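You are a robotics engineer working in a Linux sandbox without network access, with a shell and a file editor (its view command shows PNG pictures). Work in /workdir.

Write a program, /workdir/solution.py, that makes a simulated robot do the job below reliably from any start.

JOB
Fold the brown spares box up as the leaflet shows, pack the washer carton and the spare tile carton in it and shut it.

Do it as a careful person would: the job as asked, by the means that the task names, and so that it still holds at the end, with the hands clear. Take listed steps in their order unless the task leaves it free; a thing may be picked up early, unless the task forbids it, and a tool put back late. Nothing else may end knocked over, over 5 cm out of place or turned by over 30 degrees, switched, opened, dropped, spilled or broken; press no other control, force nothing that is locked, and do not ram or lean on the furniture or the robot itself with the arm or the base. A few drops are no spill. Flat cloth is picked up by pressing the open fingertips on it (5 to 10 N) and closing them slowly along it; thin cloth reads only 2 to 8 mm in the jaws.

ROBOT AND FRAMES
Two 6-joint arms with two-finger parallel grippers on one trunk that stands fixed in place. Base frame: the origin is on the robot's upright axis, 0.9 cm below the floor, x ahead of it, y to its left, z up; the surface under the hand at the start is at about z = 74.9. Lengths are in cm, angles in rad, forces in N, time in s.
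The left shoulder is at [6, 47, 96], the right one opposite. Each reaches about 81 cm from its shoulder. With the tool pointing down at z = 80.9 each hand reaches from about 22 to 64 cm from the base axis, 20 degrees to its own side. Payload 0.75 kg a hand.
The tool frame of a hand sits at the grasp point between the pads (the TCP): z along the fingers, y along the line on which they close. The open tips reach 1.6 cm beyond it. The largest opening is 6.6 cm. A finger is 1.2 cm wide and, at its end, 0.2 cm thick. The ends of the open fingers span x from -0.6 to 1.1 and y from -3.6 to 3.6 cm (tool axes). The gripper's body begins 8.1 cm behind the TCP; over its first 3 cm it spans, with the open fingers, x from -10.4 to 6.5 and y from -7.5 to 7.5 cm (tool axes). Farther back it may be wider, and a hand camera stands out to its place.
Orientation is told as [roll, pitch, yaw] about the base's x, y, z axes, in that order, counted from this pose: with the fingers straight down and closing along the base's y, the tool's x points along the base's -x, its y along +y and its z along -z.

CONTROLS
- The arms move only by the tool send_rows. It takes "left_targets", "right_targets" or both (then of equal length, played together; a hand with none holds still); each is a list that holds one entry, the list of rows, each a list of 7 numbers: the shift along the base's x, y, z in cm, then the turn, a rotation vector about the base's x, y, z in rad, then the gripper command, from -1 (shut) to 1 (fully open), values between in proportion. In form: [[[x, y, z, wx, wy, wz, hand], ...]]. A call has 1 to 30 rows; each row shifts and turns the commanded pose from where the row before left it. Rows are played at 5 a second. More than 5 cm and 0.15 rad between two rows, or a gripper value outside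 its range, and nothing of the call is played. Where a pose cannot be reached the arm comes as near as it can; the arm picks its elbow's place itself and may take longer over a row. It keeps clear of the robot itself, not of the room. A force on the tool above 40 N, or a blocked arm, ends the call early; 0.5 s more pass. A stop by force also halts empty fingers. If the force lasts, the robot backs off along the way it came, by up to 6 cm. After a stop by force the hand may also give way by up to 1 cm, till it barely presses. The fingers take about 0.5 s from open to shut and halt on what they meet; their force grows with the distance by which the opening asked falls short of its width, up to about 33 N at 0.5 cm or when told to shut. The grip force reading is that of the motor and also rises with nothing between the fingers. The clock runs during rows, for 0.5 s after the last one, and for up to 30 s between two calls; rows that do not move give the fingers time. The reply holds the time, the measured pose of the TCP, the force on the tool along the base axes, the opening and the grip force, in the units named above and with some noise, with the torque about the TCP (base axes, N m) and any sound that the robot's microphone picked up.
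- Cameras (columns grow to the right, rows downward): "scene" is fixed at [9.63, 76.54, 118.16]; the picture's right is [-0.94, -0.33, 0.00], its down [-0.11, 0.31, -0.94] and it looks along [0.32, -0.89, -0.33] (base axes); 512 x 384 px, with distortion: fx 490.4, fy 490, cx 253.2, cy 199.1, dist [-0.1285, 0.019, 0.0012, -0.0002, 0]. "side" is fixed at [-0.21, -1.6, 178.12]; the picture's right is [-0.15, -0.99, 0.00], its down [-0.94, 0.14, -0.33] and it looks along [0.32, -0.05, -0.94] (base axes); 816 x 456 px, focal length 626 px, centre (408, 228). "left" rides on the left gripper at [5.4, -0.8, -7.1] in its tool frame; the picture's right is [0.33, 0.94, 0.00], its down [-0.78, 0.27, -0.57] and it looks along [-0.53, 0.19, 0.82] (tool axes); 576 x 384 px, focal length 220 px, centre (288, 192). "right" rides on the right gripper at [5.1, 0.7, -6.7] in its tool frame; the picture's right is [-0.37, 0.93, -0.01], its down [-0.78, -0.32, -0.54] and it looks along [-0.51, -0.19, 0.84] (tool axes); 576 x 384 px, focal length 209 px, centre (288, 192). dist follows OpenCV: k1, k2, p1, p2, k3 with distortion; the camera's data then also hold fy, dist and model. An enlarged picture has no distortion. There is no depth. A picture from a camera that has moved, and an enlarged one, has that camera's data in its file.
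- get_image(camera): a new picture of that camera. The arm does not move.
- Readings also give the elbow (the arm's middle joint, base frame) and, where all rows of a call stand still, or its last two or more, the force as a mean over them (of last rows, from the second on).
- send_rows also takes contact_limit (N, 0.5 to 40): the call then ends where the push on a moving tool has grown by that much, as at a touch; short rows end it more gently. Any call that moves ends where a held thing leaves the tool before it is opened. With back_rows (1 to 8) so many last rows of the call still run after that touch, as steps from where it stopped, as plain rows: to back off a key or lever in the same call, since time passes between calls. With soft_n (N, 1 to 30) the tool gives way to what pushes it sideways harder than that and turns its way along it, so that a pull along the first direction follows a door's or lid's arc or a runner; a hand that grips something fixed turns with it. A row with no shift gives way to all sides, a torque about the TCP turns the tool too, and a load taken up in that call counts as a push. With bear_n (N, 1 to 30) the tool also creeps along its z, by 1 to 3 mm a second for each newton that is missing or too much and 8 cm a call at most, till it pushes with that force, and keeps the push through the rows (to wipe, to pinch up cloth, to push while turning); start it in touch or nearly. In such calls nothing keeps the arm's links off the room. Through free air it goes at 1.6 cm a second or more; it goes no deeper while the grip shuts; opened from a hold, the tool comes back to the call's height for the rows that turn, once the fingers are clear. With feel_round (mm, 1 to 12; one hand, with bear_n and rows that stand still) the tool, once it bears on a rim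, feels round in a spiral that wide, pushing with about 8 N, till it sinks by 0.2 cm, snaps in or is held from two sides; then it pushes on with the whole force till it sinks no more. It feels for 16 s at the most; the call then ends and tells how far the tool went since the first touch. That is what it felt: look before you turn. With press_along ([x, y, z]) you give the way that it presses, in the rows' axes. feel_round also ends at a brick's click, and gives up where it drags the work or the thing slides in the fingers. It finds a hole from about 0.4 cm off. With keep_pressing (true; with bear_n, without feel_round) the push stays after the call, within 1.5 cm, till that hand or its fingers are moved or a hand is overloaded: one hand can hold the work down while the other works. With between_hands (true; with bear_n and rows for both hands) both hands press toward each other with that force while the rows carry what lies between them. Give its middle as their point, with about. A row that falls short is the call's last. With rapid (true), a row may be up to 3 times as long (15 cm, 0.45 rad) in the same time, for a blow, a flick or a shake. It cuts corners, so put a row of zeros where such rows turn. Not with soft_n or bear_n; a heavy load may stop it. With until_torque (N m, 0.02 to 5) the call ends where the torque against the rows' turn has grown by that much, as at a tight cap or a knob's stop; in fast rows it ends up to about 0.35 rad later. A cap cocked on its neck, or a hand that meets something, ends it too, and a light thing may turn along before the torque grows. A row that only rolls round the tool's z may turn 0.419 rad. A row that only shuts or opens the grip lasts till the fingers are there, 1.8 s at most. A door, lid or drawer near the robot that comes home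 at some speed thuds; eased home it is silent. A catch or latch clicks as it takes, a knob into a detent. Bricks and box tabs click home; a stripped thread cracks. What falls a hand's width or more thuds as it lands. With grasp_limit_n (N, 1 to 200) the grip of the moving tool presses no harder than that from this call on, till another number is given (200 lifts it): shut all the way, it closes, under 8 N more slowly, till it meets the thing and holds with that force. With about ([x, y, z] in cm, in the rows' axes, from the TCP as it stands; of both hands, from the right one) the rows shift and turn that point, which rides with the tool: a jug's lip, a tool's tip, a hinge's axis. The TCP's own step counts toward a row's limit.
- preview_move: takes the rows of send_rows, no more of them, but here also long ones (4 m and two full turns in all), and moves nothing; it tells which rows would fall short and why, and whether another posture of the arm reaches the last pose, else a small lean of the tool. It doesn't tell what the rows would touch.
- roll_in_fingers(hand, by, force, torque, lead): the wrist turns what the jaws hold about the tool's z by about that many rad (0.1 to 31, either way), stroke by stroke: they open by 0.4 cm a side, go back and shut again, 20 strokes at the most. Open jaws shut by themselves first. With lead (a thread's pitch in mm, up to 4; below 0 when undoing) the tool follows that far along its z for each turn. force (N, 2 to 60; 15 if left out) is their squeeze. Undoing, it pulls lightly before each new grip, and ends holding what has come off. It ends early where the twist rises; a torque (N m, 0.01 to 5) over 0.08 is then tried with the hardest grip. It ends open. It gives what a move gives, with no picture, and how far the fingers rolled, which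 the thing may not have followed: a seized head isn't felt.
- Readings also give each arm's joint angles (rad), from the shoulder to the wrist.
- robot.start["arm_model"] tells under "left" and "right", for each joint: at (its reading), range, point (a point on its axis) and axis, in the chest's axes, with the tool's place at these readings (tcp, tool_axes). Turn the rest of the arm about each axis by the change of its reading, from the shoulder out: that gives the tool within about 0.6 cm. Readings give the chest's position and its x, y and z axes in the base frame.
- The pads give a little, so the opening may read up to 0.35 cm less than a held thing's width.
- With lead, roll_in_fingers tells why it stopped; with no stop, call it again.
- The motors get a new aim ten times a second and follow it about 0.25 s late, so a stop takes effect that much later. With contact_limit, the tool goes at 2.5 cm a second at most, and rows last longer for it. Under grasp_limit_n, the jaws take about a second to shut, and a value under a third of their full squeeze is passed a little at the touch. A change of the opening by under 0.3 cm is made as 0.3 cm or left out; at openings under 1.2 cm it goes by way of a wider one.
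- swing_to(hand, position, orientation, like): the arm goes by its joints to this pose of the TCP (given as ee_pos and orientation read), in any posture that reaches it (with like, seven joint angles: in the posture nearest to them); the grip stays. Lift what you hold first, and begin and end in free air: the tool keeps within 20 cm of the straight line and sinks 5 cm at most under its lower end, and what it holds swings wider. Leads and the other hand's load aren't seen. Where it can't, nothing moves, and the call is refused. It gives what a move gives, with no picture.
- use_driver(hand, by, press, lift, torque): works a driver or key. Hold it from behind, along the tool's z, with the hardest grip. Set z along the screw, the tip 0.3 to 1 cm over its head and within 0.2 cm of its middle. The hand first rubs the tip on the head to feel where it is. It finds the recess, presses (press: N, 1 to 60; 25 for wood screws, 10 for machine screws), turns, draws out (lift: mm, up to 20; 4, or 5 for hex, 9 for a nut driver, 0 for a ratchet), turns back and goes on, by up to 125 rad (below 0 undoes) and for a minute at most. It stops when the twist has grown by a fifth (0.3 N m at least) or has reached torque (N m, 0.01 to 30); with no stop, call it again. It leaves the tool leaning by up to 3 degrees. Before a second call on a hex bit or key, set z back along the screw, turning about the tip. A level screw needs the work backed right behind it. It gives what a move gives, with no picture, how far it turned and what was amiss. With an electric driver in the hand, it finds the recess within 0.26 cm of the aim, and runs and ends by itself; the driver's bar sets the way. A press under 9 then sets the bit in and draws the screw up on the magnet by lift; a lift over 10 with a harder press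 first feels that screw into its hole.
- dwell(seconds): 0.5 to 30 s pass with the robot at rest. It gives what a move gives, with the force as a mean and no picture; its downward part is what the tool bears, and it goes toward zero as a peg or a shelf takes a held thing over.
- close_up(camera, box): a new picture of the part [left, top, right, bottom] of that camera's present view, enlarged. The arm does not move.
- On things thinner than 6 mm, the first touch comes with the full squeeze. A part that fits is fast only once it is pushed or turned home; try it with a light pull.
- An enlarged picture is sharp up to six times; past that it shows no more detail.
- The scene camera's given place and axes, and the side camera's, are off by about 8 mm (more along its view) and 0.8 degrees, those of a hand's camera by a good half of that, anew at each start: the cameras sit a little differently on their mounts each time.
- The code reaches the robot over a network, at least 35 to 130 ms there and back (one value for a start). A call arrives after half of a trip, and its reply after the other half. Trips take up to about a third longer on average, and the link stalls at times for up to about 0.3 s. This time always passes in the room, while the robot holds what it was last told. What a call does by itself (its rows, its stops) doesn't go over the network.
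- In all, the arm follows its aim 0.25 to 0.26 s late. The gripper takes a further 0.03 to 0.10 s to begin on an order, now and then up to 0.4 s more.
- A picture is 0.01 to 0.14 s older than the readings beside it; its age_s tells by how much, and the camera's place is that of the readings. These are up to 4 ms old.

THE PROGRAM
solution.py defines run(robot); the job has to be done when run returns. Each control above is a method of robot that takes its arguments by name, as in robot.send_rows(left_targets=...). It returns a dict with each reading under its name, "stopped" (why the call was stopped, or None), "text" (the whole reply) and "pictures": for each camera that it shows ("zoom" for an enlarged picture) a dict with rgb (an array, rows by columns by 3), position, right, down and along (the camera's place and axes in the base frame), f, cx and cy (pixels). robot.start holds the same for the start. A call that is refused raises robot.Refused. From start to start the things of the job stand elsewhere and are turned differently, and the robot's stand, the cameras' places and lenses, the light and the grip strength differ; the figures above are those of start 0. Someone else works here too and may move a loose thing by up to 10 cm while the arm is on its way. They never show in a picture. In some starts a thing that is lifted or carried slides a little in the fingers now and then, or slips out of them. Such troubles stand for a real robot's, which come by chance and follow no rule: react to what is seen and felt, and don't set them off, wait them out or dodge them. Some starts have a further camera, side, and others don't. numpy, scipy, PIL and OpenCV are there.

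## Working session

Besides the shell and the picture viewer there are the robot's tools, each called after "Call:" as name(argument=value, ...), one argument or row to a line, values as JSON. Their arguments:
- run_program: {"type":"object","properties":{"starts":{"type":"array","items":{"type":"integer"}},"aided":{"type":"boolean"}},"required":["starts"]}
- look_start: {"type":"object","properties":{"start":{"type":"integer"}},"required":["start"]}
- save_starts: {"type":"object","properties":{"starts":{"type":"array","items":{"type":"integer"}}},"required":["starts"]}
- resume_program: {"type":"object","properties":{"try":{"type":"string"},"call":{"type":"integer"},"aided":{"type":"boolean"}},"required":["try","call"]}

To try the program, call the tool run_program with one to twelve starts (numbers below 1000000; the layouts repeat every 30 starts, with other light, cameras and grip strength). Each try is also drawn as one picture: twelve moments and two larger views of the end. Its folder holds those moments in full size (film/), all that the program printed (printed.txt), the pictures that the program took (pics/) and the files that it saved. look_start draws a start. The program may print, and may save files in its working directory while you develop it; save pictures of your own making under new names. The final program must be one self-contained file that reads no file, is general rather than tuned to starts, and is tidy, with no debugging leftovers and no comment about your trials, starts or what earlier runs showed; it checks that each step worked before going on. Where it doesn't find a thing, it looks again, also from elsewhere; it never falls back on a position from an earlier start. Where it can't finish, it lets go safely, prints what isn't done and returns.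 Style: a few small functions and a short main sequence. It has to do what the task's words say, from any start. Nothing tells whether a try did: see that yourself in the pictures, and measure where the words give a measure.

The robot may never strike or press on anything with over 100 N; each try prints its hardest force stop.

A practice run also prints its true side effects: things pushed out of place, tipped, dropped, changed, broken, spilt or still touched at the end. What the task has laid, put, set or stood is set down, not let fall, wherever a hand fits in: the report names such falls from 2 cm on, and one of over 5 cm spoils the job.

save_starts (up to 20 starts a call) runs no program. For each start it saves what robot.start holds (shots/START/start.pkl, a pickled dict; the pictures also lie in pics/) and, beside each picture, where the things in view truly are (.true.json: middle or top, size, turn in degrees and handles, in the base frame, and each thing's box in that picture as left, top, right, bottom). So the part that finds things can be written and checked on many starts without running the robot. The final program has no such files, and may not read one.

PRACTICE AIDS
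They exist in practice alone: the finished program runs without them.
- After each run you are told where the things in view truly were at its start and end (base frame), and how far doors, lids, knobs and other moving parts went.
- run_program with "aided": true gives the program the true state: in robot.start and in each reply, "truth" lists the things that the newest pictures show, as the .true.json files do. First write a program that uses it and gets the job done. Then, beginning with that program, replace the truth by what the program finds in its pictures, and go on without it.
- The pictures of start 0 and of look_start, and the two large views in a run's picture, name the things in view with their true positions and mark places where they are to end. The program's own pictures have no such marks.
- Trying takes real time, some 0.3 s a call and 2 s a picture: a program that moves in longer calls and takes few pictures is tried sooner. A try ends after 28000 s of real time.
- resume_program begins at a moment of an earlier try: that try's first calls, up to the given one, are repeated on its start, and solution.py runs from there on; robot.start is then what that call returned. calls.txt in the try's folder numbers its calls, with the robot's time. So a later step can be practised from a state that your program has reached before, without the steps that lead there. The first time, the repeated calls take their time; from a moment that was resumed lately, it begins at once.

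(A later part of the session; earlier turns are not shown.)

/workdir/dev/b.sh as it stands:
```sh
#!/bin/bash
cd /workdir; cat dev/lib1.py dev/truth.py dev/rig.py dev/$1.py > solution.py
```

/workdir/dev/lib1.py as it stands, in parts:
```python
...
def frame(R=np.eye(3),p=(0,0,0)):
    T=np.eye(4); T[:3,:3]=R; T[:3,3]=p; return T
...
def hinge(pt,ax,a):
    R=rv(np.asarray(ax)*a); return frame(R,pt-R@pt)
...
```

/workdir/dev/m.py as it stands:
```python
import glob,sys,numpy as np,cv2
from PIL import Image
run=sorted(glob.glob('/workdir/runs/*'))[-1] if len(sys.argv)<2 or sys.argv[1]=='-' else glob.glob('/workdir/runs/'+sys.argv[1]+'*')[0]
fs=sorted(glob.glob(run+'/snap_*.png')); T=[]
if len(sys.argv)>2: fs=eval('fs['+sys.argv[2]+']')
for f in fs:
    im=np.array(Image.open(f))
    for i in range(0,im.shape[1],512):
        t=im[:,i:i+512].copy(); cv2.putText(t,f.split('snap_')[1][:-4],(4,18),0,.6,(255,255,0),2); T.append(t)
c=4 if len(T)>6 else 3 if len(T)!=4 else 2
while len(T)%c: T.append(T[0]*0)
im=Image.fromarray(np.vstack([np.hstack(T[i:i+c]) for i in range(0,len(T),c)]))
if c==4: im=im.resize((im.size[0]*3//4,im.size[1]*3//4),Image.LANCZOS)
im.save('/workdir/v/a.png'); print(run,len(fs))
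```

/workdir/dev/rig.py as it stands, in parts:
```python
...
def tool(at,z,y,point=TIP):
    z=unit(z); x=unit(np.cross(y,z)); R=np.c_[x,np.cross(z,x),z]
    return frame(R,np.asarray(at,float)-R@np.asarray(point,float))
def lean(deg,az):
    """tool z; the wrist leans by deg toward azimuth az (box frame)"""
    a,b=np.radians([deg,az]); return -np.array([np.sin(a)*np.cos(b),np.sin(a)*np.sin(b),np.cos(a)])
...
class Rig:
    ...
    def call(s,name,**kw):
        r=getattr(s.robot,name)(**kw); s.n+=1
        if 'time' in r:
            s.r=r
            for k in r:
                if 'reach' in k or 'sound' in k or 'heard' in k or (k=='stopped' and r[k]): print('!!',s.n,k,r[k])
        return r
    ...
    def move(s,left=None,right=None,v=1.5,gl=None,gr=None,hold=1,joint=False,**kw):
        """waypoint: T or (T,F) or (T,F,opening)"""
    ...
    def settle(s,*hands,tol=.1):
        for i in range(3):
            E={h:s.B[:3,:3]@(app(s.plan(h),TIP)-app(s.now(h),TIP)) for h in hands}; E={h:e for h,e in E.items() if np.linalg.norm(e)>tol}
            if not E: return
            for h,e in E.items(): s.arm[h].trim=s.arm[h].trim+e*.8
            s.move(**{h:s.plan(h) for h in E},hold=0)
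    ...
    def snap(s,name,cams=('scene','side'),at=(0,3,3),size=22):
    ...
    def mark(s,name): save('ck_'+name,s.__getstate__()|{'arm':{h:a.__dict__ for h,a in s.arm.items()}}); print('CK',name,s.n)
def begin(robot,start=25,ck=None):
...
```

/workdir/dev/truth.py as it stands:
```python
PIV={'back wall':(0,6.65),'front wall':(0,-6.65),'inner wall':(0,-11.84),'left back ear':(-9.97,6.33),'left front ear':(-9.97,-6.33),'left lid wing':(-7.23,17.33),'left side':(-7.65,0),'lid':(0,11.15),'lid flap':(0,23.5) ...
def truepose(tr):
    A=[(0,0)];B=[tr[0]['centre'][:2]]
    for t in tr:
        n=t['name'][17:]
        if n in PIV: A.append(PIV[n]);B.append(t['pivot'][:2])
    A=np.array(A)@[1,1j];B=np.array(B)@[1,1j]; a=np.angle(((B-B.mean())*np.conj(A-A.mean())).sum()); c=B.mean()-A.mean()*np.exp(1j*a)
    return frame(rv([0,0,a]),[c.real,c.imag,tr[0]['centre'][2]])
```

Call:
run_program(
  starts=[25],
  aided=true,
)

```text
start 25: the program ran to its end; ended at 42 s after 24 calls; force stops 0; side effects: spares box is still touched; picture: runs/017_start25/film.png
truly, at the start (base frame, cm): brown spares box middle [33.1, -1.1, 73.2], turned -98.0 degrees; washer carton middle [30.9, 19.5, 74.0], turned 36.0 degrees; brown spares box inside top [33.2, -1.1, 73.3], turned -98.0 degrees; spare tile carton middle [42.1, 13.7, 74.0], turned 139.0 degrees; brown spares box right side middle [31.6, -10.9, 73.2], turned to -0.0 degrees (shut 90.0, open 0.0); brown spares box back wall middle [41.9, -2.4, 73.2], turned to -0.0 degrees (shut 90.0, open 0.0); brown spares box right back ear middle [40.4, -12.1, 73.2], turned to 0.0 degrees (shut 90.0, open 0.0); brown spares box front wall middle [24.2, 0.3, 73.2], turned to -0.0 degrees (shut 90.0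, open 0.0); brown spares box right front ear middle [22.5, -9.5, 73.2], turned to -0.0 degrees (shut 90.0, open 0.0); brown spares box wall top middle [21.7, 0.6, 73.2], turned to -0.0 degrees (shut 90.0, open 0.0); brown spares box left side middle [34.5, 8.8, 73.2], turned to -0.0 degrees (shut 90.0, open 0.0); brown spares box left back ear middle [43.3, 7.4, 73.2], turned to 0.0 degrees (shut 90.0, open 0.0); brown spares box lid middle [50.2, -3.6, 73.2], turned to -0.0 degrees (shut 90.0, open 0.0); brown spares box right lid wing middle [49.2, -12.4, 73.2], turned to 0.0 degrees (shut 90.0, open 0.0); brown spares box inner wall middle [19.2, 1.0, 73.2], turned to 0.0 degrees (shut 90.0, open 0.0); leaflet middle [62.8, 29.7, 86.3], turned -92.0 degrees
truly, at the end (base frame, cm): brown spares box middle [32.8, -2.3, 75.5], turned -99.0 degrees; washer carton middle [30.9, 19.5, 74.0], turned 36.0 degrees; brown spares box inside top [32.9, -2.3, 75.7], turned -99.0 degrees; spare tile carton middle [42.1, 13.8, 74.0], turned 139.0 degrees; brown spares box left side middle [34.3, 7.4, 76.1], turned to 15.6 degrees (shut 90.0, open 0.0); brown spares box left front ear middle [25.3, 8.8, 76.1], turned to 0.0 degrees (shut 90.0, open 0.0); brown spares box right side middle [31.2, -12.1, 75.5], turned to 0.0 degrees (shut 90.0, open 0.0); brown spares box left back ear middle [43.1, 6.0, 76.1], turned to 0.1 degrees (shut 90.0, open 0.0); brown spares box front wall middle [24.0, -0.9, 75.5], turned to 0.1 degrees (shut 90.0, open 0.0); brown spares box right back ear middle [40.0, -13.5, 75.5], turned to 0.1 degrees (shut 90.0, open 0.0); brown spares box right front ear middle [22.2, -10.6, 75.6], turned to -0.0 degrees (shut 90.0, open 0.0); brown spares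 box wall top middle [21.4, -0.5, 75.5], turned to -0.0 degrees (shut 90.0, open 0.0); brown spares box back wall middle [41.6, -3.7, 75.5], turned to -1.0 degrees (shut 90.0, open 0.0); brown spares box inner wall middle [18.9, -0.1, 75.6], turned to -0.0 degrees (shut 90.0, open 0.0); brown spares box left lid wing middle [51.5, 3.7, 75.3], turned to 0.0 degrees (shut 90.0, open 0.0); yellow float middle [25.5, -32.8, 74.5], turned -76.0 degrees
truly, parts that move: brown spares box right side turns from 90 (shut) to 0 (open) degrees: -0 at the start, -0 to -0 on the way, 0 at the end; brown spares box back wall turns from 90 (shut) to 0 (open) degrees: -0 at the start, -1 to -0 on the way, -1 at the end; brown spares box right back ear turns from 90 (shut) to 0 (open) degrees: 0 at the start, 0 to 0.1 on the way, 0.1 at the end; brown spares box front wall turns from 90 (shut) to 0 (open) degrees: -0 at the start, -0 to 0.1 on the way, 0.1 at the end; brown spares box right front ear turns from 90 (shut) to 0 (open) degrees: -0 at the start, -0 to -0 on the way, -0 at the end; brown spares box wall top turns from 90 (shut) to 0 (open) degrees: -0 at the start, -0 to -0 on the way, -0 at the end; brown spares box left side turns from 90 (shut) to 0 (open) degrees: -0 at the start, -0 to 40.2 on the way, 15.6 at the end; brown spares box left back ear turns from 90 (shut) to 0 (open) degrees: 0 at the start, 0 to 0.1 on the way, 0.1 at the end
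5 down 5.41 1.5 [ 0.98  2.27 20.1 ] t=15.8 box[0.04 0.02 0.15] -98.0 0 LS=0.0 | l [-9.74 -2.01  0.04] e[ 0.01 -0.01 -0.14]
6 pinch 5.1 9.3 [ 1.78  3.7  21.7 ] t=23.0 box[-0.06  0.01  0.15] -98.0 0 LS=0.1 | l [-9.66 -2.05  0.04] e[ 0.09 -0.05 -0.14]
7 a4 5.08 9.9 [-4.   -3.72 22.  ] t=24.5 box[-0.06  0.01  0.15] -98.0 0 LS=5.4 | l [-9.64 -2.07  0.25] e[ 0.02 -0.07 -0.11]
8 a8 5.06 10.4 [-2.88 -1.74 20.7 ] t=26.0 box[-0.06  0.01  0.15] -98.0 0 LS=9.7 | l [-9.65 -2.06  0.4 ] e[ 0.   -0.06 -0.13]
9 a12 5.06 9.9 [-2.57 -1.79 20.2 ] t=27.5 box[-0.06  0.01  0.15] -98.0 0 LS=14.4 | l [-9.6  -2.07  0.61] e[ 0.03 -0.07 -0.1 ]
12 a16 5.02 9.3 [-2.23 -0.63 20.5 ] t=29.3 box[-0.06  0.01  0.15] -98.0 0 LS=18.7 | l [-9.54 -2.08  0.75] e[ 0.05 -0.08 -0.14]
13 a20 4.97 10.0 [ 0.61 -0.01 19.5 ] t=30.8 box[-0.06  0.01  0.15] -98.0 0 LS=23.4 | l [-9.49 -2.08  0.93] e[ 0.06 -0.08 -0.13]
14 a24 4.95 9.8 [-2.19 -0.93 19.1 ] t=32.3 box[-0.06  0.01  0.15] -98.0 0 LS=27.9 | l [-9.41 -2.09  1.06] e[ 0.08 -0.09 -0.17]
15 a28 4.49 8.9 [-2.77 -0.41 18.6 ] t=34.2 box[-0.06  0.01  0.15] -98.0 0 LS=30.2 | l [-9.61 -2.08  1.18] e[-0.19 -0.08 -0.21]
18 a32 4.27 9.3 [-2.16 -1.13 19.  ] t=35.7 box[-0.06  0.01  0.15] -98.0 0 LS=32.8 | l [-9.68 -2.08  1.26] e[-0.35 -0.08 -0.29]
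19 a36 4.27 10.0 [-3.95 -2.   18.6 ] t=36.7 box[-0.06  0.01  0.15] -98.0 0 LS=36.3 | l [-9.61 -2.08  1.35] e[-0.37 -0.08 -0.35]
20 a40 4.25 10.3 [-5.56 -3.45 19.3 ] t=37.7 box[-0.06  0.01  0.15] -98.0 0 LS=40.2 | l [-9.53 -2.07  1.49] e[-0.39 -0.07 -0.36]
23 open 6.23 0.1 [-9.5  -6.15 27.5 ] t=39.8 box[0.34 0.06 0.15] -98.0 0 LS=15.6 | l [-9.92 -1.96  2.13] e[-0.78  0.04  0.29]
24 up 6.6 0.1 [ 6.83  3.74 -2.3 ] t=41.5 box[ 1.27 -0.1   2.45] -99.0 0 LS=15.6 | l [-9.15 -2.1   4.58] e[-0.01 -0.1  -0.27]
```

```bash
cd /workdir && python3 dev/m.py
```

```text
/workdir/runs/017_start25 3
```

View /workdir/v/a.png

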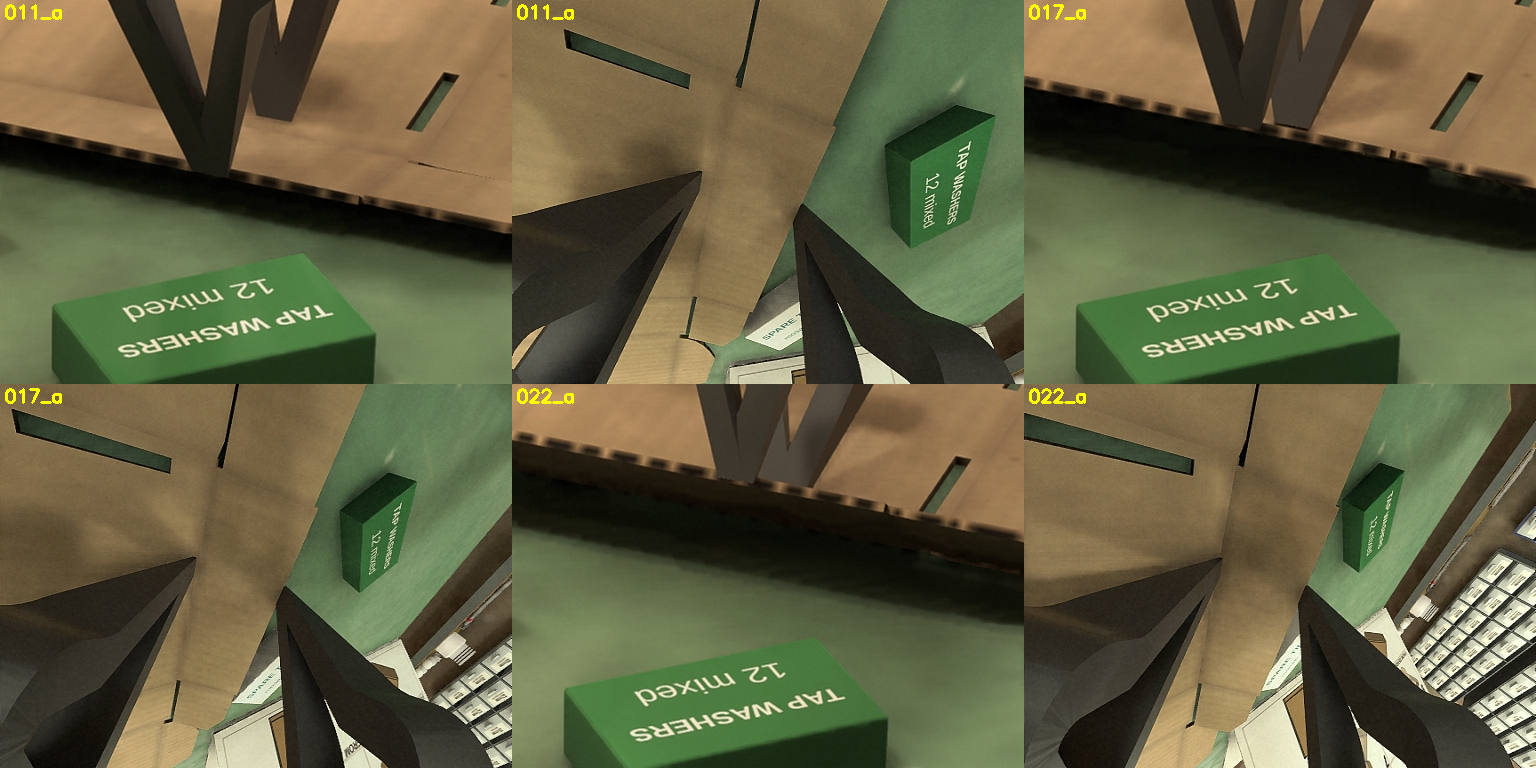

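```bash
cd /workdir && cat > dev/e8.py <<'E'
X,Y,Z=np.eye(3)
def run(robot):
    g=begin(robot)
    d=1.2
    def L(a,z=0,ex=0):
        e=np.array([d+4.5*np.cos(np.radians(a)),4.5*np.sin(np.radians(a))]); w=np.linalg.norm(e)+ex
        return tool([-7.65+d,-2,.3+z],lean(2.2-np.degrees(np.arctan2(e[1],e[0])),180),-X,[.25,-w/2,1.6])
    def rep(tag):
        g.rep(tag+f" {g.r['left_opening']} {g.r['left_gripper_force']} {g.B[:3,:3].T@g.r['left_ft_force']}",'left side',hands=('left',))
    R=lambda x,z: tool([x,-1,z],lean(40,0),Y)
    g.move(L(0,5),R(14,10),joint=True,gl=6.1,gr=6)
    g.move(L(0,.8,.5)); g.settle('left'); g.move([L(0,0,.5),(L(0,0,.5),-11*Z)],v=.3); rep('down')
    g.move((L(0),-11*Z),gl=0,grasp_limit_n=8,hold=3); rep('pinch')
    for a in range(10,60,10):
        g.move((L(a),-11*Z)); rep(f'a{a}')
    g.move(L(50,.3)); g.move(gl=6.6,hold=1); rep('open'); g.move(L(0,5)); rep('up')
    P=[.25,3.35,1.6]
    def arc(a,r):
        c,s=np.cos(np.radians(a)),np.sin(np.radians(a))
        return tool([-7.65-r*c-.15*s,-2,.15+r*s-.15*c],lean(50,180),Y,[.8,0,1.6])
    g.move(frame(p=[0,0,4])@arc(4,5.5),R(3,3),joint=True,gl=0)
    g.move(arc(4,5.5),[R(3,.7),(R(3,.7),-10*Z)],v=.7); rep('ready'); g.mark('ready')
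    g.move(arc(5,4.0)); rep('under'); g.snap('a',('scene','left'),at=(-10,-2,1),size=7)
    b0=10
    for a in(70,90,110,130,150):
        g.move([arc(b,3.7) for b in range(b0,a+1,10)],v=.7); rep(f'a{a}')
        b0=a-70+(20 if a==70 else 0)
        g.move([arc(b,3.7) for b in range(a,b0-1,-10)],v=.8); g.rep(f'back','left side',hands=())
        g.call('dwell',seconds=10); g.rep('dwell','left side',hands=())
    g.snap('c')
E
dev/b.sh e8
```

```text
(no output)
```

Call:
run_program(
  starts=[25],
  aided=true,
)

```text
start 25: the program ran to its end; ended at 124 s after 39 calls; force stops 0; side effects: spares box is still touched; picture: runs/018_start25/film.png
truly, at the start (base frame, cm): brown spares box middle [33.1, -1.1, 73.2], turned -98.0 degrees; washer carton middle [30.9, 19.5, 74.0], turned 36.0 degrees; brown spares box inside top [33.2, -1.1, 73.3], turned -98.0 degrees; spare tile carton middle [42.1, 13.7, 74.0], turned 139.0 degrees; brown spares box right side middle [31.6, -10.9, 73.2], turned to -0.0 degrees (shut 90.0, open 0.0); brown spares box back wall middle [41.9, -2.4, 73.2], turned to -0.0 degrees (shut 90.0, open 0.0); brown spares box right back ear middle [40.4, -12.1, 73.2], turned to 0.0 degrees (shut 90.0, open 0.0); brown spares box front wall middle [24.2, 0.3, 73.2], turned to -0.0 degrees (shut 90.0, open 0.0); brown spares box right front ear middle [22.5, -9.5, 73.2], turned to -0.0 degrees (shut 90.0, open 0.0); brown spares box wall top middle [21.7, 0.6, 73.2], turned to -0.0 degrees (shut 90.0, open 0.0); brown spares box left side middle [34.5, 8.8, 73.2], turned to -0.0 degrees (shut 90.0, open 0.0); brown spares box left back ear middle [43.3, 7.4, 73.2], turned to 0.0 degrees (shut 90.0, open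 0.0); brown spares box lid middle [50.2, -3.6, 73.2], turned to -0.0 degrees (shut 90.0, open 0.0); brown spares box right lid wing middle [49.2, -12.4, 73.2], turned to 0.0 degrees (shut 90.0, open 0.0); brown spares box inner wall middle [19.2, 1.0, 73.2], turned to 0.0 degrees (shut 90.0, open 0.0); leaflet middle [62.8, 29.7, 86.3], turned -92.0 degrees
truly, at the end (base frame, cm): brown spares box middle [32.8, -0.3, 73.2], turned -101.0 degrees; washer carton middle [30.9, 19.5, 74.0], turned 36.0 degrees; brown spares box inside top [33.0, -0.4, 73.3], turned -101.0 degrees; spare tile carton middle [42.2, 14.0, 74.0], turned 141.0 degrees; brown spares box right side middle [30.9, -10.0, 73.2], turned to 0.0 degrees (shut 90.0, open 0.0); brown spares box left side middle [34.8, 9.4, 73.2], turned to 0.1 degrees (shut 90.0, open 0.0); brown spares box left front ear middle [25.8, 11.2, 73.2], turned to -0.0 degrees (shut 90.0, open 0.0); brown spares box front wall middle [24.1, 1.4, 73.2], turned to 0.0 degrees (shut 90.0, open 0.0); brown spares box right front ear middle [21.9, -8.2, 73.2], turned to 0.0 degrees (shut 90.0, open 0.0); brown spares box right back ear middle [39.6, -11.8, 73.2], turned to 0.0 degrees (shut 90.0, open 0.0); brown spares box back wall middle [41.6, -2.1, 73.2], turned to 0.0 degrees (shut 90.0, open 0.0); brown spares box wall top middle [21.6, 1.9, 73.2], turned to -0.0 degrees (shut 90.0, open 0.0); brown spares box left back ear middle [43.5, 7.6, 73.2], turned to 0.3 degrees (shut 90.0, open 0.0); brown spares box inner wall middle [19.0, 2.4, 73.2], turned to -0.0 degrees (shut 90.0, open 0.0); brown spares box right lid wing middle [48.4, -12.5, 73.2], turned to 0.0 degrees (shut 90.0, open 0.0); brown spares box lid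 middle [49.8, -3.7, 73.2], turned to -0.0 degrees (shut 90.0, open 0.0)
truly, parts that move: brown spares box right side turns from 90 (shut) to 0 (open) degrees: -0 at the start, -0 to -0 on the way, 0 at the end; brown spares box back wall turns from 90 (shut) to 0 (open) degrees: -0 at the start, -0 to -0 on the way, 0 at the end; brown spares box right back ear turns from 90 (shut) to 0 (open) degrees: 0 at the start, 0 to 0 on the way, 0 at the end; brown spares box front wall turns from 90 (shut) to 0 (open) degrees: -0 at the start, -0 to -0 on the way, 0 at the end; brown spares box right front ear turns from 90 (shut) to 0 (open) degrees: -0 at the start, -0 to -0 on the way, 0 at the end; brown spares box wall top turns from 90 (shut) to 0 (open) degrees: -0 at the start, -0 to -0 on the way, -0 at the end; brown spares box left side turns from 90 (shut) to 0 (open) degrees: -0 at the start, -0 to 10.1 on the way, 0.1 at the end; brown spares box left back ear turns from 90 (shut) to 0 (open) degrees: 0 at the start, 0 to 0.3 on the way, 0.3 at the end
0 | l [-9.73 -2.1   0.07] e[-0.19 -0.1  -0.12]
8 pinch 5.48 9.6 [-6.65 -4.92 11.8 ] t=18.4 box[-0.06  0.01  0.15] -99.0 0 LS=0.5 | l [-9.49 -2.07  0.1 ] e[-0.19 -0.07 -0.09]
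9 a10 5.43 7.8 [-6.13 -5.05 12.4 ] t=19.6 box[-0.06  0.01  0.15] -98.0 0 LS=10.1 | l [-9.41 -2.09  0.48] e[-0.14 -0.09 -0.1 ]
10 a20 3.63 0.0 [-1.45 -1.12  6.8 ] t=21.3 box[-0.25 -0.02  0.15] -99.0 0 LS=0.1 | l [-8.91 -2.07  0.64] e[ 0.28 -0.07 -0.33]
11 a30 1.89 0.0 [-2.63 -3.42  3.1 ] t=22.5 box[-0.72 -0.29  0.15] -101.0 0 LS=0.1 | l [-9.09 -2.21  0.61] e[-0.05 -0.21 -0.72]
12 a40 0.0 21.5 [-4.94 -2.85  1.  ] t=23.6 box[-0.72 -0.29  0.15] -101.0 0 LS=0.1 | l [-8.99 -2.2   0.65] e[-0.16 -0.2  -1.01]
13 a50 0.0 22.0 [-6.63 -4.41  1.1 ] t=24.8 box[-0.72 -0.29  0.15] -101.0 0 LS=0.1 | l [-8.77 -2.21  1.03] e[-0.2  -0.21 -0.92]
15 open 6.58 0.0 [-3.09 -2.38 -0.7 ] t=27.5 box[-0.72 -0.29  0.15] -101.0 0 LS=0.1 | l [-8.18 -1.61  2.69] e[0.38 0.39 0.45]
16 up 6.58 0.1 [ 4.16  3.34 -2.2 ] t=29.9 box[-0.72 -0.29  0.15] -101.0 0 LS=0.1 | l [-9.21 -1.73  5.07] e[ 0.09  0.27 -0.12]
19 ready 0.04 0.0 [-0.42 -1.98  1.1 ] t=45.4 box[-0.72 -0.29  0.15] -101.0 0 LS=0.1 | l [-12.55  -1.76   0.97] e[0.25 0.24 0.16]
CK ready 19
20 under 0.04 0.0 [-0.81 -2.04  1.8 ] t=46.4 box[-0.72 -0.29  0.15] -101.0 0 LS=0.1 | l [-11.    -1.96   1.03] e[0.29 0.04 0.26]
23 a70 0.04 0.1 [-0.29 -0.75 -2.  ] t=48.9 box[-0.72 -0.29  0.15] -101.0 0 LS=0.1 | l [-8.55 -1.74  4.15] e[0.15 0.26 0.15]
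24 back t=50.8 box[-0.72 -0.29  0.15] -101.0 0 LS=0.1
25 dwell t=61.4 box[-0.72 -0.29  0.15] -101.0 0 LS=0.1
26 a90 0.04 0.1 [-1.21 -1.39 -0.1 ] t=63.8 box[-0.72 -0.29  0.15] -101.0 0 LS=0.1 | l [-7.31 -1.77  4.49] e[0.14 0.23 0.22]
27 back t=66.2 box[-0.72 -0.29  0.15] -101.0 0 LS=0.1
28 dwell t=76.7 box[-0.72 -0.29  0.15] -101.0 0 LS=0.1
29 a110 0.04 0.1 [-2.03 -2.02  0.9 ] t=79.5 box[-0.72 -0.29  0.15] -101.0 0 LS=0.1 | l [-6.08 -1.73  4.17] e[0.09 0.27 0.07]
30 back t=81.8 box[-0.72 -0.29  0.15] -101.0 0 LS=0.1
31 dwell t=92.4 box[-0.72 -0.29  0.15] -101.0 0 LS=0.1
32 a130 0.04 0.0 [-2.55 -2.6   1.6 ] t=95.2 box[-0.72 -0.29  0.15] -101.0 0 LS=0.1 | l [-4.86 -1.77  3.53] e[0.18 0.23 0.03]
33 back t=97.6 box[-0.71 -0.39  0.15] -101.0 0 LS=0.1
34 dwell t=108.1 box[-0.71 -0.39  0.15] -101.0 0 LS=0.1
35 a150 0.04 0.1 [-2.67 -3.12  1.6 ] t=110.9 box[-0.71 -0.39  0.15] -101.0 0 LS=0.1 | l [-4.02 -1.78  2.65] e[0.15 0.22 0.1 ]
36 back t=113.3 box[-0.71 -0.39  0.15] -101.0 0 LS=0.1
37 dwell t=123.8 box[-0.71 -0.39  0.15] -101.0 0 LS=0.1
```

```bash
cd /workdir && python3 dev/m.py
```

```text
/workdir/runs/018_start25 2
```

View /workdir/v/a.png

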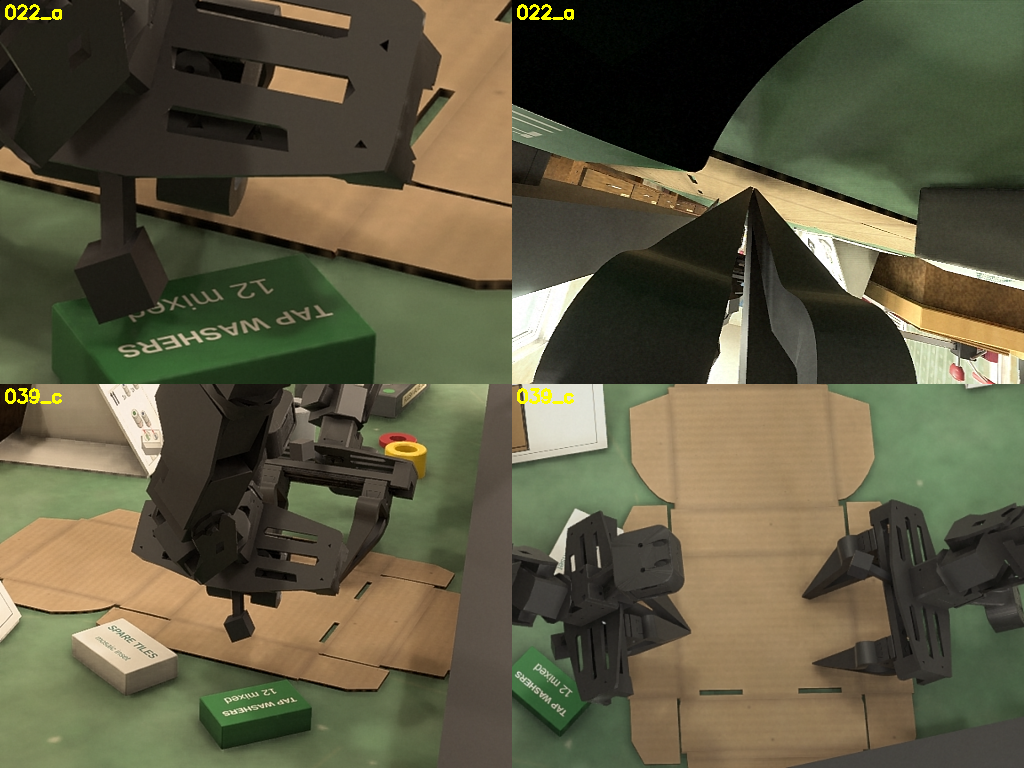

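```bash
cd /workdir && sed -i 's/-11\*Z/-20*Z/g; s/grasp_limit_n=8/grasp_limit_n=15/; s/d=1.2/d=1.0/; s/lean(2.2-/lean(2.5-/' dev/e8.py && sed -i "s/lean(50,180),Y,\[.8,0,1.6\]/lean(50,180),-Y,[.8,0,1.6]/" dev/e8.py && python3 - <<'E'
s=open('dev/e8.py').read()
s=s.replace("    P=[.25,3.35,1.6]\n","    if [t for t in g.r['truth'] if t['name'].endswith('left side')][0]['now']<8: return\n")
s=s.replace("lean(50,180),-Y,[.8,0,1.6]","lean(45,180),Y,[-.3,0,1.6]")
s=s.replace("arc(4,5.5)","arc(9,5.5)").replace("arc(5,4.0)","arc(13,4.0)").replace("b0=10","b0=20")
open('dev/e8.py','w').write(s)
E
dev/b.sh e8
```

```text
(no output)
```

Call:
run_program(
  starts=[25],
  aided=true,
)

```text
start 25: the program ran to its end; ended at 125 s after 39 calls; force stops 0; side effects: spares box is still touched; picture: runs/019_start25/film.png
truly, at the start (base frame, cm): brown spares box middle [33.1, -1.1, 73.2], turned -98.0 degrees; washer carton middle [30.9, 19.5, 74.0], turned 36.0 degrees; brown spares box inside top [33.2, -1.1, 73.3], turned -98.0 degrees; spare tile carton middle [42.1, 13.7, 74.0], turned 139.0 degrees; brown spares box right side middle [31.6, -10.9, 73.2], turned to -0.0 degrees (shut 90.0, open 0.0); brown spares box back wall middle [41.9, -2.4, 73.2], turned to -0.0 degrees (shut 90.0, open 0.0); brown spares box right back ear middle [40.4, -12.1, 73.2], turned to 0.0 degrees (shut 90.0, open 0.0); brown spares box front wall middle [24.2, 0.3, 73.2], turned to -0.0 degrees (shut 90.0, open 0.0); brown spares box right front ear middle [22.5, -9.5, 73.2], turned to -0.0 degrees (shut 90.0, open 0.0); brown spares box wall top middle [21.7, 0.6, 73.2], turned to -0.0 degrees (shut 90.0, open 0.0); brown spares box left side middle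 [34.5, 8.8, 73.2], turned to -0.0 degrees (shut 90.0, open 0.0); brown spares box left back ear middle [43.3, 7.4, 73.2], turned to 0.0 degrees (shut 90.0, open 0.0); brown spares box lid middle [50.2, -3.6, 73.2], turned to -0.0 degrees (shut 90.0, open 0.0); brown spares box right lid wing middle [49.2, -12.4, 73.2], turned to 0.0 degrees (shut 90.0, open 0.0); brown spares box inner wall middle [19.2, 1.0, 73.2], turned to 0.0 degrees (shut 90.0, open 0.0); leaflet middle [62.8, 29.7, 86.3], turned -92.0 degrees
truly, at the end (base frame, cm): brown spares box middle [32.4, 0.1, 73.2], turned -105.0 degrees; washer carton middle [30.9, 19.5, 74.0], turned 36.0 degrees; brown spares box inside top [32.6, 0.0, 73.3], turned -105.0 degrees; spare tile carton middle [42.2, 14.2, 74.0], turned 143.0 degrees; brown spares box right side middle [29.8, -9.5, 73.2], turned to 0.0 degrees (shut 90.0, open 0.0); brown spares box left side middle [35.0, 9.6, 73.4], turned to 5.9 degrees (shut 90.0, open 0.0); brown spares box left front ear middle [26.2, 12.0, 73.4], turned to 0.1 degrees (shut 90.0, open 0.0); brown spares box right back ear middle [38.4, -11.8, 73.2], turned to 0.1 degrees (shut 90.0, open 0.0); brown spares box back wall middle [41.0, -2.3, 73.2], turned to 0.0 degrees (shut 90.0, open 0.0); brown spares box right front ear middle [21.0, -7.1, 73.2], turned to 0.0 degrees (shut 90.0, open 0.0); brown spares box front wall middle [23.8, 2.4, 73.2], turned to 0.0 degrees (shut 90.0, open 0.0); brown spares box left back ear middle [43.6, 7.3, 73.4], turned to 0.9 degrees (shut 90.0, open 0.0); brown spares box wall top middle [21.3, 3.1, 73.2], turned to -0.0 degrees (shut 90.0, open 0.0); brown spares box inner wall middle [18.8, 3.8, 73.2], turned to -0.0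 degrees (shut 90.0, open 0.0); brown spares box right lid wing middle [47.1, -13.1, 73.2], turned to 0.0 degrees (shut 90.0, open 0.0); brown spares box lid middle [49.1, -4.5, 73.2], turned to -0.0 degrees (shut 90.0, open 0.0)
truly, parts that move: brown spares box right side turns from 90 (shut) to 0 (open) degrees: -0 at the start, -0 to -0 on the way, 0 at the end; brown spares box back wall turns from 90 (shut) to 0 (open) degrees: -0 at the start, -0 to -0 on the way, 0 at the end; brown spares box right back ear turns from 90 (shut) to 0 (open) degrees: 0 at the start, 0 to 0.1 on the way, 0.1 at the end; brown spares box front wall turns from 90 (shut) to 0 (open) degrees: -0 at the start, -0 to 0.1 on the way, 0 at the end; brown spares box right front ear turns from 90 (shut) to 0 (open) degrees: -0 at the start, -0 to -0 on the way, 0 at the end; brown spares box wall top turns from 90 (shut) to 0 (open) degrees: -0 at the start, -0 to -0 on the way, -0 at the end; brown spares box left side turns from 90 (shut) to 0 (open) degrees: -0 at the start, -0 to 20.8 on the way, 5.9 at the end; brown spares box left back ear turns from 90 (shut) to 0 (open) degrees: 0 at the start, 0 to 1 on the way, 0.9 at the end
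2.08  0.  ] e[-0.09 -0.08 -0.16]
8 pinch 5.43 12.5 [-2.37 -0.35 18.5 ] t=18.8 box[-0.06  0.01  0.15] -98.0 0 LS=0.3 | l [-9.46 -2.08  0.04] e[-0.06 -0.07 -0.14]
9 a10 5.39 15.7 [-3.19 -2.39 19.3 ] t=20.5 box[-0.06  0.01  0.15] -98.0 0 LS=10.6 | l [-9.43 -2.1   0.46] e[-0.05 -0.1  -0.11]
10 a20 5.32 13.5 [-3.66 -3.27 19.2 ] t=21.7 box[-0.06  0.01  0.15] -98.0 0 LS=20.8 | l [-9.34 -2.09  0.82] e[-0.04 -0.09 -0.13]
11 a30 2.62 0.1 [ 3.21  0.88 10.5 ] t=23.4 box[-0.42 -0.25  0.15] -100.0 0 LS=8.3 | l [-8.73 -2.28  0.69] e[ 0.41 -0.28 -0.63]
12 a40 0.0 26.0 [-2.99 -2.36  4.7 ] t=24.6 box[-1.42 -1.    0.15] -104.0 0 LS=8.4 | l [-9.06 -2.69  0.2 ] e[-0.13 -0.69 -1.45]
13 a50 0.0 25.6 [-3.72 -2.87  4.3 ] t=25.8 box[-1.42 -1.    0.15] -104.0 0 LS=8.4 | l [-9.08 -2.67  0.21] e[-0.41 -0.67 -1.73]
15 open 6.56 0.0 [ 1.98  1.   -1.  ] t=28.9 box[-1.42 -1.    0.15] -104.0 0 LS=8.4 | l [-8.29 -1.87  2.41] e[0.38 0.13 0.18]
16 up 6.56 0.0 [ 3.75  3.38 -1.5 ] t=31.5 box[-1.42 -1.    0.15] -104.0 0 LS=8.4 | l [-9.25 -1.86  5.01] e[ 0.15  0.14 -0.17]
19 ready 0.0 26.1 [-0.64 -1.81  2.5 ] t=46.5 box[-1.23 -0.97  0.15] -104.0 0 LS=0.4 | l [-13.37  -1.81   0.53] e[0.12 0.19 0.05]
CK ready 19
20 under 0.0 25.7 [-16.41  -9.39  11.9 ] t=47.7 box[-1.04 -0.85  0.15] -105.0 0 LS=-0.0 | l [-13.15  -1.42   0.49] e[-1.18  0.58 -0.03]
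23 a70 0.0 25.2 [-0.42  0.14 -2.8 ] t=50.0 box[-0.94 -0.83  0.15] -105.0 0 LS=6.3 | l [-9.18 -1.89  3.19] e[0.26 0.11 0.  ]
24 back t=52.0 box[-0.94 -0.83  0.15] -105.0 0 LS=4.9
25 dwell t=62.5 box[-0.94 -0.83  0.15] -105.0 0 LS=4.5
26 a90 0.0 26.1 [-1.72 -1.37  0.6 ] t=64.9 box[-1.04 -0.85  0.15] -105.0 0 LS=6.0 | l [-8.08 -1.89  3.48] e[0.11 0.11 0.01]
27 back t=67.3 box[-1.04 -0.85  0.15] -105.0 0 LS=4.9
28 dwell t=77.8 box[-1.04 -0.85  0.15] -105.0 0 LS=4.3
29 a110 0.0 25.6 [-1.78 -2.99  1.3 ] t=80.6 box[-1.04 -0.85  0.15] -105.0 0 LS=5.9 | l [-6.84 -1.77  3.3 ] e[0.08 0.23 0.01]
30 back t=83.1 box[-1.04 -0.85  0.15] -105.0 0 LS=5.9
31 dwell t=93.6 box[-1.04 -0.85  0.15] -105.0 0 LS=5.9
32 a130 0.0 25.0 [-2.03 -1.31  0.9 ] t=96.4 box[-1.04 -0.85  0.15] -105.0 0 LS=5.9 | l [-5.58 -1.84  2.7 ] e[0.19 0.16 0.01]
33 back t=98.8 box[-1.04 -0.85  0.15] -105.0 0 LS=5.9
34 dwell t=109.3 box[-1.04 -0.85  0.15] -105.0 0 LS=5.9
35 a150 0.0 25.5 [-1.9  -1.49  2.8 ] t=112.1 box[-1.04 -0.85  0.15] -105.0 0 LS=5.9 | l [-4.74 -1.96  1.72] e[ 0.17  0.04 -0.02]
36 back t=114.5 box[-1.04 -0.85  0.15] -105.0 0 LS=5.9
37 dwell t=125.0 box[-1.04 -0.85  0.15] -105.0 0 LS=5.9
```

```bash
cd /workdir && python3 - <<'E'
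s=open('dev/e8.py').read()
s=s.replace("grasp_limit_n=15","grasp_limit_n=8.5").replace("for a in range(10,60,10):","for a in range(4,52,4):").replace("g.move((L(a),-20*Z)); rep(f'a{a}')","g.move((L(a),-20*Z)); rep(f'a{a}')\n        if g.r['left_opening']<4: return")
s=s.replace("(70,90,110,130,150)","(70,110,150)")
open('dev/e8.py','w').write(s)
E
dev/b.sh e8
```

```text
(no output)
```

Call:
run_program(
  starts=[25],
  aided=true,
)

```text
start 25: the program ran to its end; ended at 28 s after 16 calls; force stops 0; side effects: spares box is still touched; picture: runs/020_start25/film.png
truly, at the start (base frame, cm): brown spares box middle [33.1, -1.1, 73.2], turned -98.0 degrees; washer carton middle [30.9, 19.5, 74.0], turned 36.0 degrees; brown spares box inside top [33.2, -1.1, 73.3], turned -98.0 degrees; spare tile carton middle [42.1, 13.7, 74.0], turned 139.0 degrees; brown spares box right side middle [31.6, -10.9, 73.2], turned to -0.0 degrees (shut 90.0, open 0.0); brown spares box back wall middle [41.9, -2.4, 73.2], turned to -0.0 degrees (shut 90.0, open 0.0); brown spares box right back ear middle [40.4, -12.1, 73.2], turned to 0.0 degrees (shut 90.0, open 0.0); brown spares box front wall middle [24.2, 0.3, 73.2], turned to -0.0 degrees (shut 90.0, open 0.0); brown spares box right front ear middle [22.5, -9.5, 73.2], turned to -0.0 degrees (shut 90.0, open 0.0); brown spares box wall top middle [21.7, 0.6, 73.2], turned to -0.0 degrees (shut 90.0, open 0.0); brown spares box left side middle [34.5, 8.8, 73.2], turned to -0.0 degrees (shut 90.0, open 0.0); brown spares box left back ear middle [43.3, 7.4, 73.2], turned to 0.0 degrees (shut 90.0, open 0.0); brown spares box lid middle [50.2, -3.6, 73.2], turned to -0.0 degrees (shut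 90.0, open 0.0); brown spares box right lid wing middle [49.2, -12.4, 73.2], turned to 0.0 degrees (shut 90.0, open 0.0); brown spares box inner wall middle [19.2, 1.0, 73.2], turned to 0.0 degrees (shut 90.0, open 0.0); leaflet middle [62.8, 29.7, 86.3], turned -92.0 degrees
truly, at the end (base frame, cm): brown spares box middle [32.9, -0.5, 73.2], turned -100.0 degrees; washer carton middle [30.9, 19.5, 74.0], turned 36.0 degrees; brown spares box inside top [33.1, -0.5, 73.3], turned -100.0 degrees; spare tile carton middle [42.1, 13.9, 74.0], turned 140.0 degrees; brown spares box left side middle [34.6, 9.2, 73.5], turned to 7.6 degrees (shut 90.0, open 0.0); brown spares box left front ear middle [25.6, 10.8, 73.5], turned to 0.0 degrees (shut 90.0, open 0.0); brown spares box front wall middle [24.1, 1.1, 73.2], turned to 0.0 degrees (shut 90.0, open 0.0); brown spares box left back ear middle [43.3, 7.7, 73.5], turned to 0.4 degrees (shut 90.0, open 0.0); brown spares box wall top middle [21.6, 1.5, 73.2], turned to -0.0 degrees (shut 90.0, open 0.0); brown spares box right side middle [31.2, -10.3, 73.2], turned to 0.0 degrees (shut 90.0, open 0.0); brown spares box back wall middle [41.7, -2.1, 73.2], turned to 0.0 degrees (shut 90.0, open 0.0); brown spares box inner wall middle [19.0, 1.9, 73.2], turned to -0.0 degrees (shut 90.0, open 0.0); brown spares box right front ear middle [22.1, -8.7, 73.2], turned to 0.0 degrees (shut 90.0, open 0.0); brown spares box right back ear middle [39.9, -11.8, 73.2], turned to 0.0 degrees (shut 90.0, open 0.0); brown spares box left lid wing middle [51.8, 5.2, 73.2], turned to 0.0 degrees (shut 90.0, open 0.0); yellow float middle [25.5, -32.8, 74.5], turned -76.0 degrees
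truly, parts that move: brown spares box right side turns from 90 (shut) to 0 (open) degrees: -0 at the start, -0 to -0 on the way, 0 at the end; brown spares box back wall turns from 90 (shut) to 0 (open) degrees: -0 at the start, -0 to -0 on the way, 0 at the end; brown spares box right back ear turns from 90 (shut) to 0 (open) degrees: 0 at the start, 0 to 0 on the way, 0 at the end; brown spares box front wall turns from 90 (shut) to 0 (open) degrees: -0 at the start, -0 to -0 on the way, 0 at the end; brown spares box right front ear turns from 90 (shut) to 0 (open) degrees: -0 at the start, -0 to -0 on the way, 0 at the end; brown spares box wall top turns from 90 (shut) to 0 (open) degrees: -0 at the start, -0 to -0 on the way, -0 at the end; brown spares box left side turns from 90 (shut) to 0 (open) degrees: -0 at the start, -0 to 24.2 on the way, 7.6 at the end; brown spares box left back ear turns from 90 (shut) to 0 (open) degrees: 0 at the start, 0 to 0.4 on the way, 0.4 at the end
7 down 6.12 0.0 [ 1.95  0.49 20.7 ] t=17.5 box[0.13 0.13 0.15] -98.0 0 LS=0.0 | l [-9.7  -2.01  0.03] e[-0.05 -0.01 -0.14]
8 pinch 5.43 5.4 [-2.44 -0.56 17.7 ] t=18.8 box[0.03 0.12 0.15] -98.0 0 LS=0.0 | l [-9.42 -2.04  0.04] e[-0.02 -0.04 -0.14]
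9 a4 5.41 5.6 [-1.9  -1.49 17.9 ] t=19.8 box[0.03 0.12 0.15] -98.0 0 LS=3.7 | l [-9.42 -2.04  0.21] e[-0.02 -0.04 -0.13]
10 a8 5.39 9.7 [-1.24 -1.19 17.2 ] t=21.3 box[0.03 0.12 0.15] -98.0 0 LS=7.8 | l [-9.41 -2.04  0.34] e[-0.03 -0.04 -0.15]
11 a12 5.37 8.4 [-2.41 -2.17 18.4 ] t=22.2 box[0.03 0.12 0.15] -98.0 0 LS=11.9 | l [-9.36 -2.06  0.51] e[ 0.01 -0.06 -0.14]
12 a16 5.35 8.0 [-2.35 -1.86 17.  ] t=23.2 box[0.03 0.12 0.15] -98.0 0 LS=15.7 | l [-9.33 -2.06  0.66] e[ 0.   -0.06 -0.14]
13 a20 5.32 6.8 [-1.54 -1.24 18.2 ] t=24.2 box[0.03 0.12 0.15] -98.0 0 LS=19.6 | l [-9.31 -2.06  0.8 ] e[-0.01 -0.06 -0.15]
14 a24 5.28 5.7 [-3.65 -1.95 18.5 ] t=25.2 box[0.03 0.12 0.15] -98.0 0 LS=24.2 | l [-9.21 -2.04  0.97] e[ 0.03 -0.04 -0.13]
15 a28 4.31 0.0 [ 1.28  0.9  13.6 ] t=26.7 box[-0.06  0.01  0.15] -99.0 0 LS=7.5 | l [-8.95 -2.09  0.93] e[ 0.23 -0.09 -0.32]
16 a32 2.73 0.2 [ 2.25  0.53 12.4 ] t=27.8 box[-0.52 -0.26  0.15] -100.0 0 LS=7.6 | l [-8.75 -2.26  0.73] e[ 0.35 -0.26 -0.65]
```

```bash
cd /workdir && cat > dev/e8.py <<'E'
X,Y,Z=np.eye(3)
def run(robot):
    g=begin(robot)
    def L(a,z=0):
        return frame(p=[0,0,z])@hinge(np.array([-7.65,0,.15]),Y,np.radians(a))@tool([-10.4,-2,.13],lean(3.5,180),-X)
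    def rep(tag):
        g.rep(tag+f" {g.r['left_opening']} {g.r['left_gripper_force']} {g.B[:3,:3].T@g.r['left_ft_force']}",'left side',hands=('left',))
    R=lambda x,z: tool([x,-1,z],lean(40,0),Y)
    g.move(L(0,5),R(14,10),joint=True,gl=4.2,gr=6)
    g.move(L(0,.8)); g.settle('left'); g.move([L(0,0),(L(0,0),-14*Z)],v=.3); rep('down')
    g.move(gl=0,grasp_limit_n=10,hold=3); rep('pinch')
    for a in (15,30,45):
        g.move([(L(b),-14*Z) for b in(a-10,a-5,a)]); rep(f'a{a}')
        if g.r['left_opening']<3: return
    g.move(L(45,.1)); g.move(L(45,.6),gl=5,hold=1); rep('open'); g.move(L(0,5)); rep('up')
    def arc(a,r):
        c,s=np.cos(np.radians(a)),np.sin(np.radians(a))
        return tool([-7.65-r*c-.15*s,-2,.15+r*s-.15*c],lean(45,180),Y,[-.3,0,1.6])
    g.move(frame(p=[0,0,4])@arc(11,5.5),R(3,3),joint=True,gl=0)
    g.move(arc(11,5.5),[R(3,.7),(R(3,.7),-14*Z)],v=.7); rep('ready'); g.mark('ready')
    g.move(arc(15,4.0)); rep('under'); g.snap('a',('scene','left'),at=(-10,-2,1),size=7)
    b0=20
    for a in(70,100,130,150):
        g.move([arc(b,3.7) for b in range(b0,a+1,10)],v=.7); rep(f'a{a}')
        b0=a-70+(20 if a==70 else 0)
        g.move([arc(b,3.7) for b in range(a,b0-1,-10)],v=.8); g.rep(f'back','left side',hands=())
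        g.call('dwell',seconds=10); g.rep('dwell','left side',hands=())
    g.snap('c')
E
dev/b.sh e8
```

```text
(no output)
```

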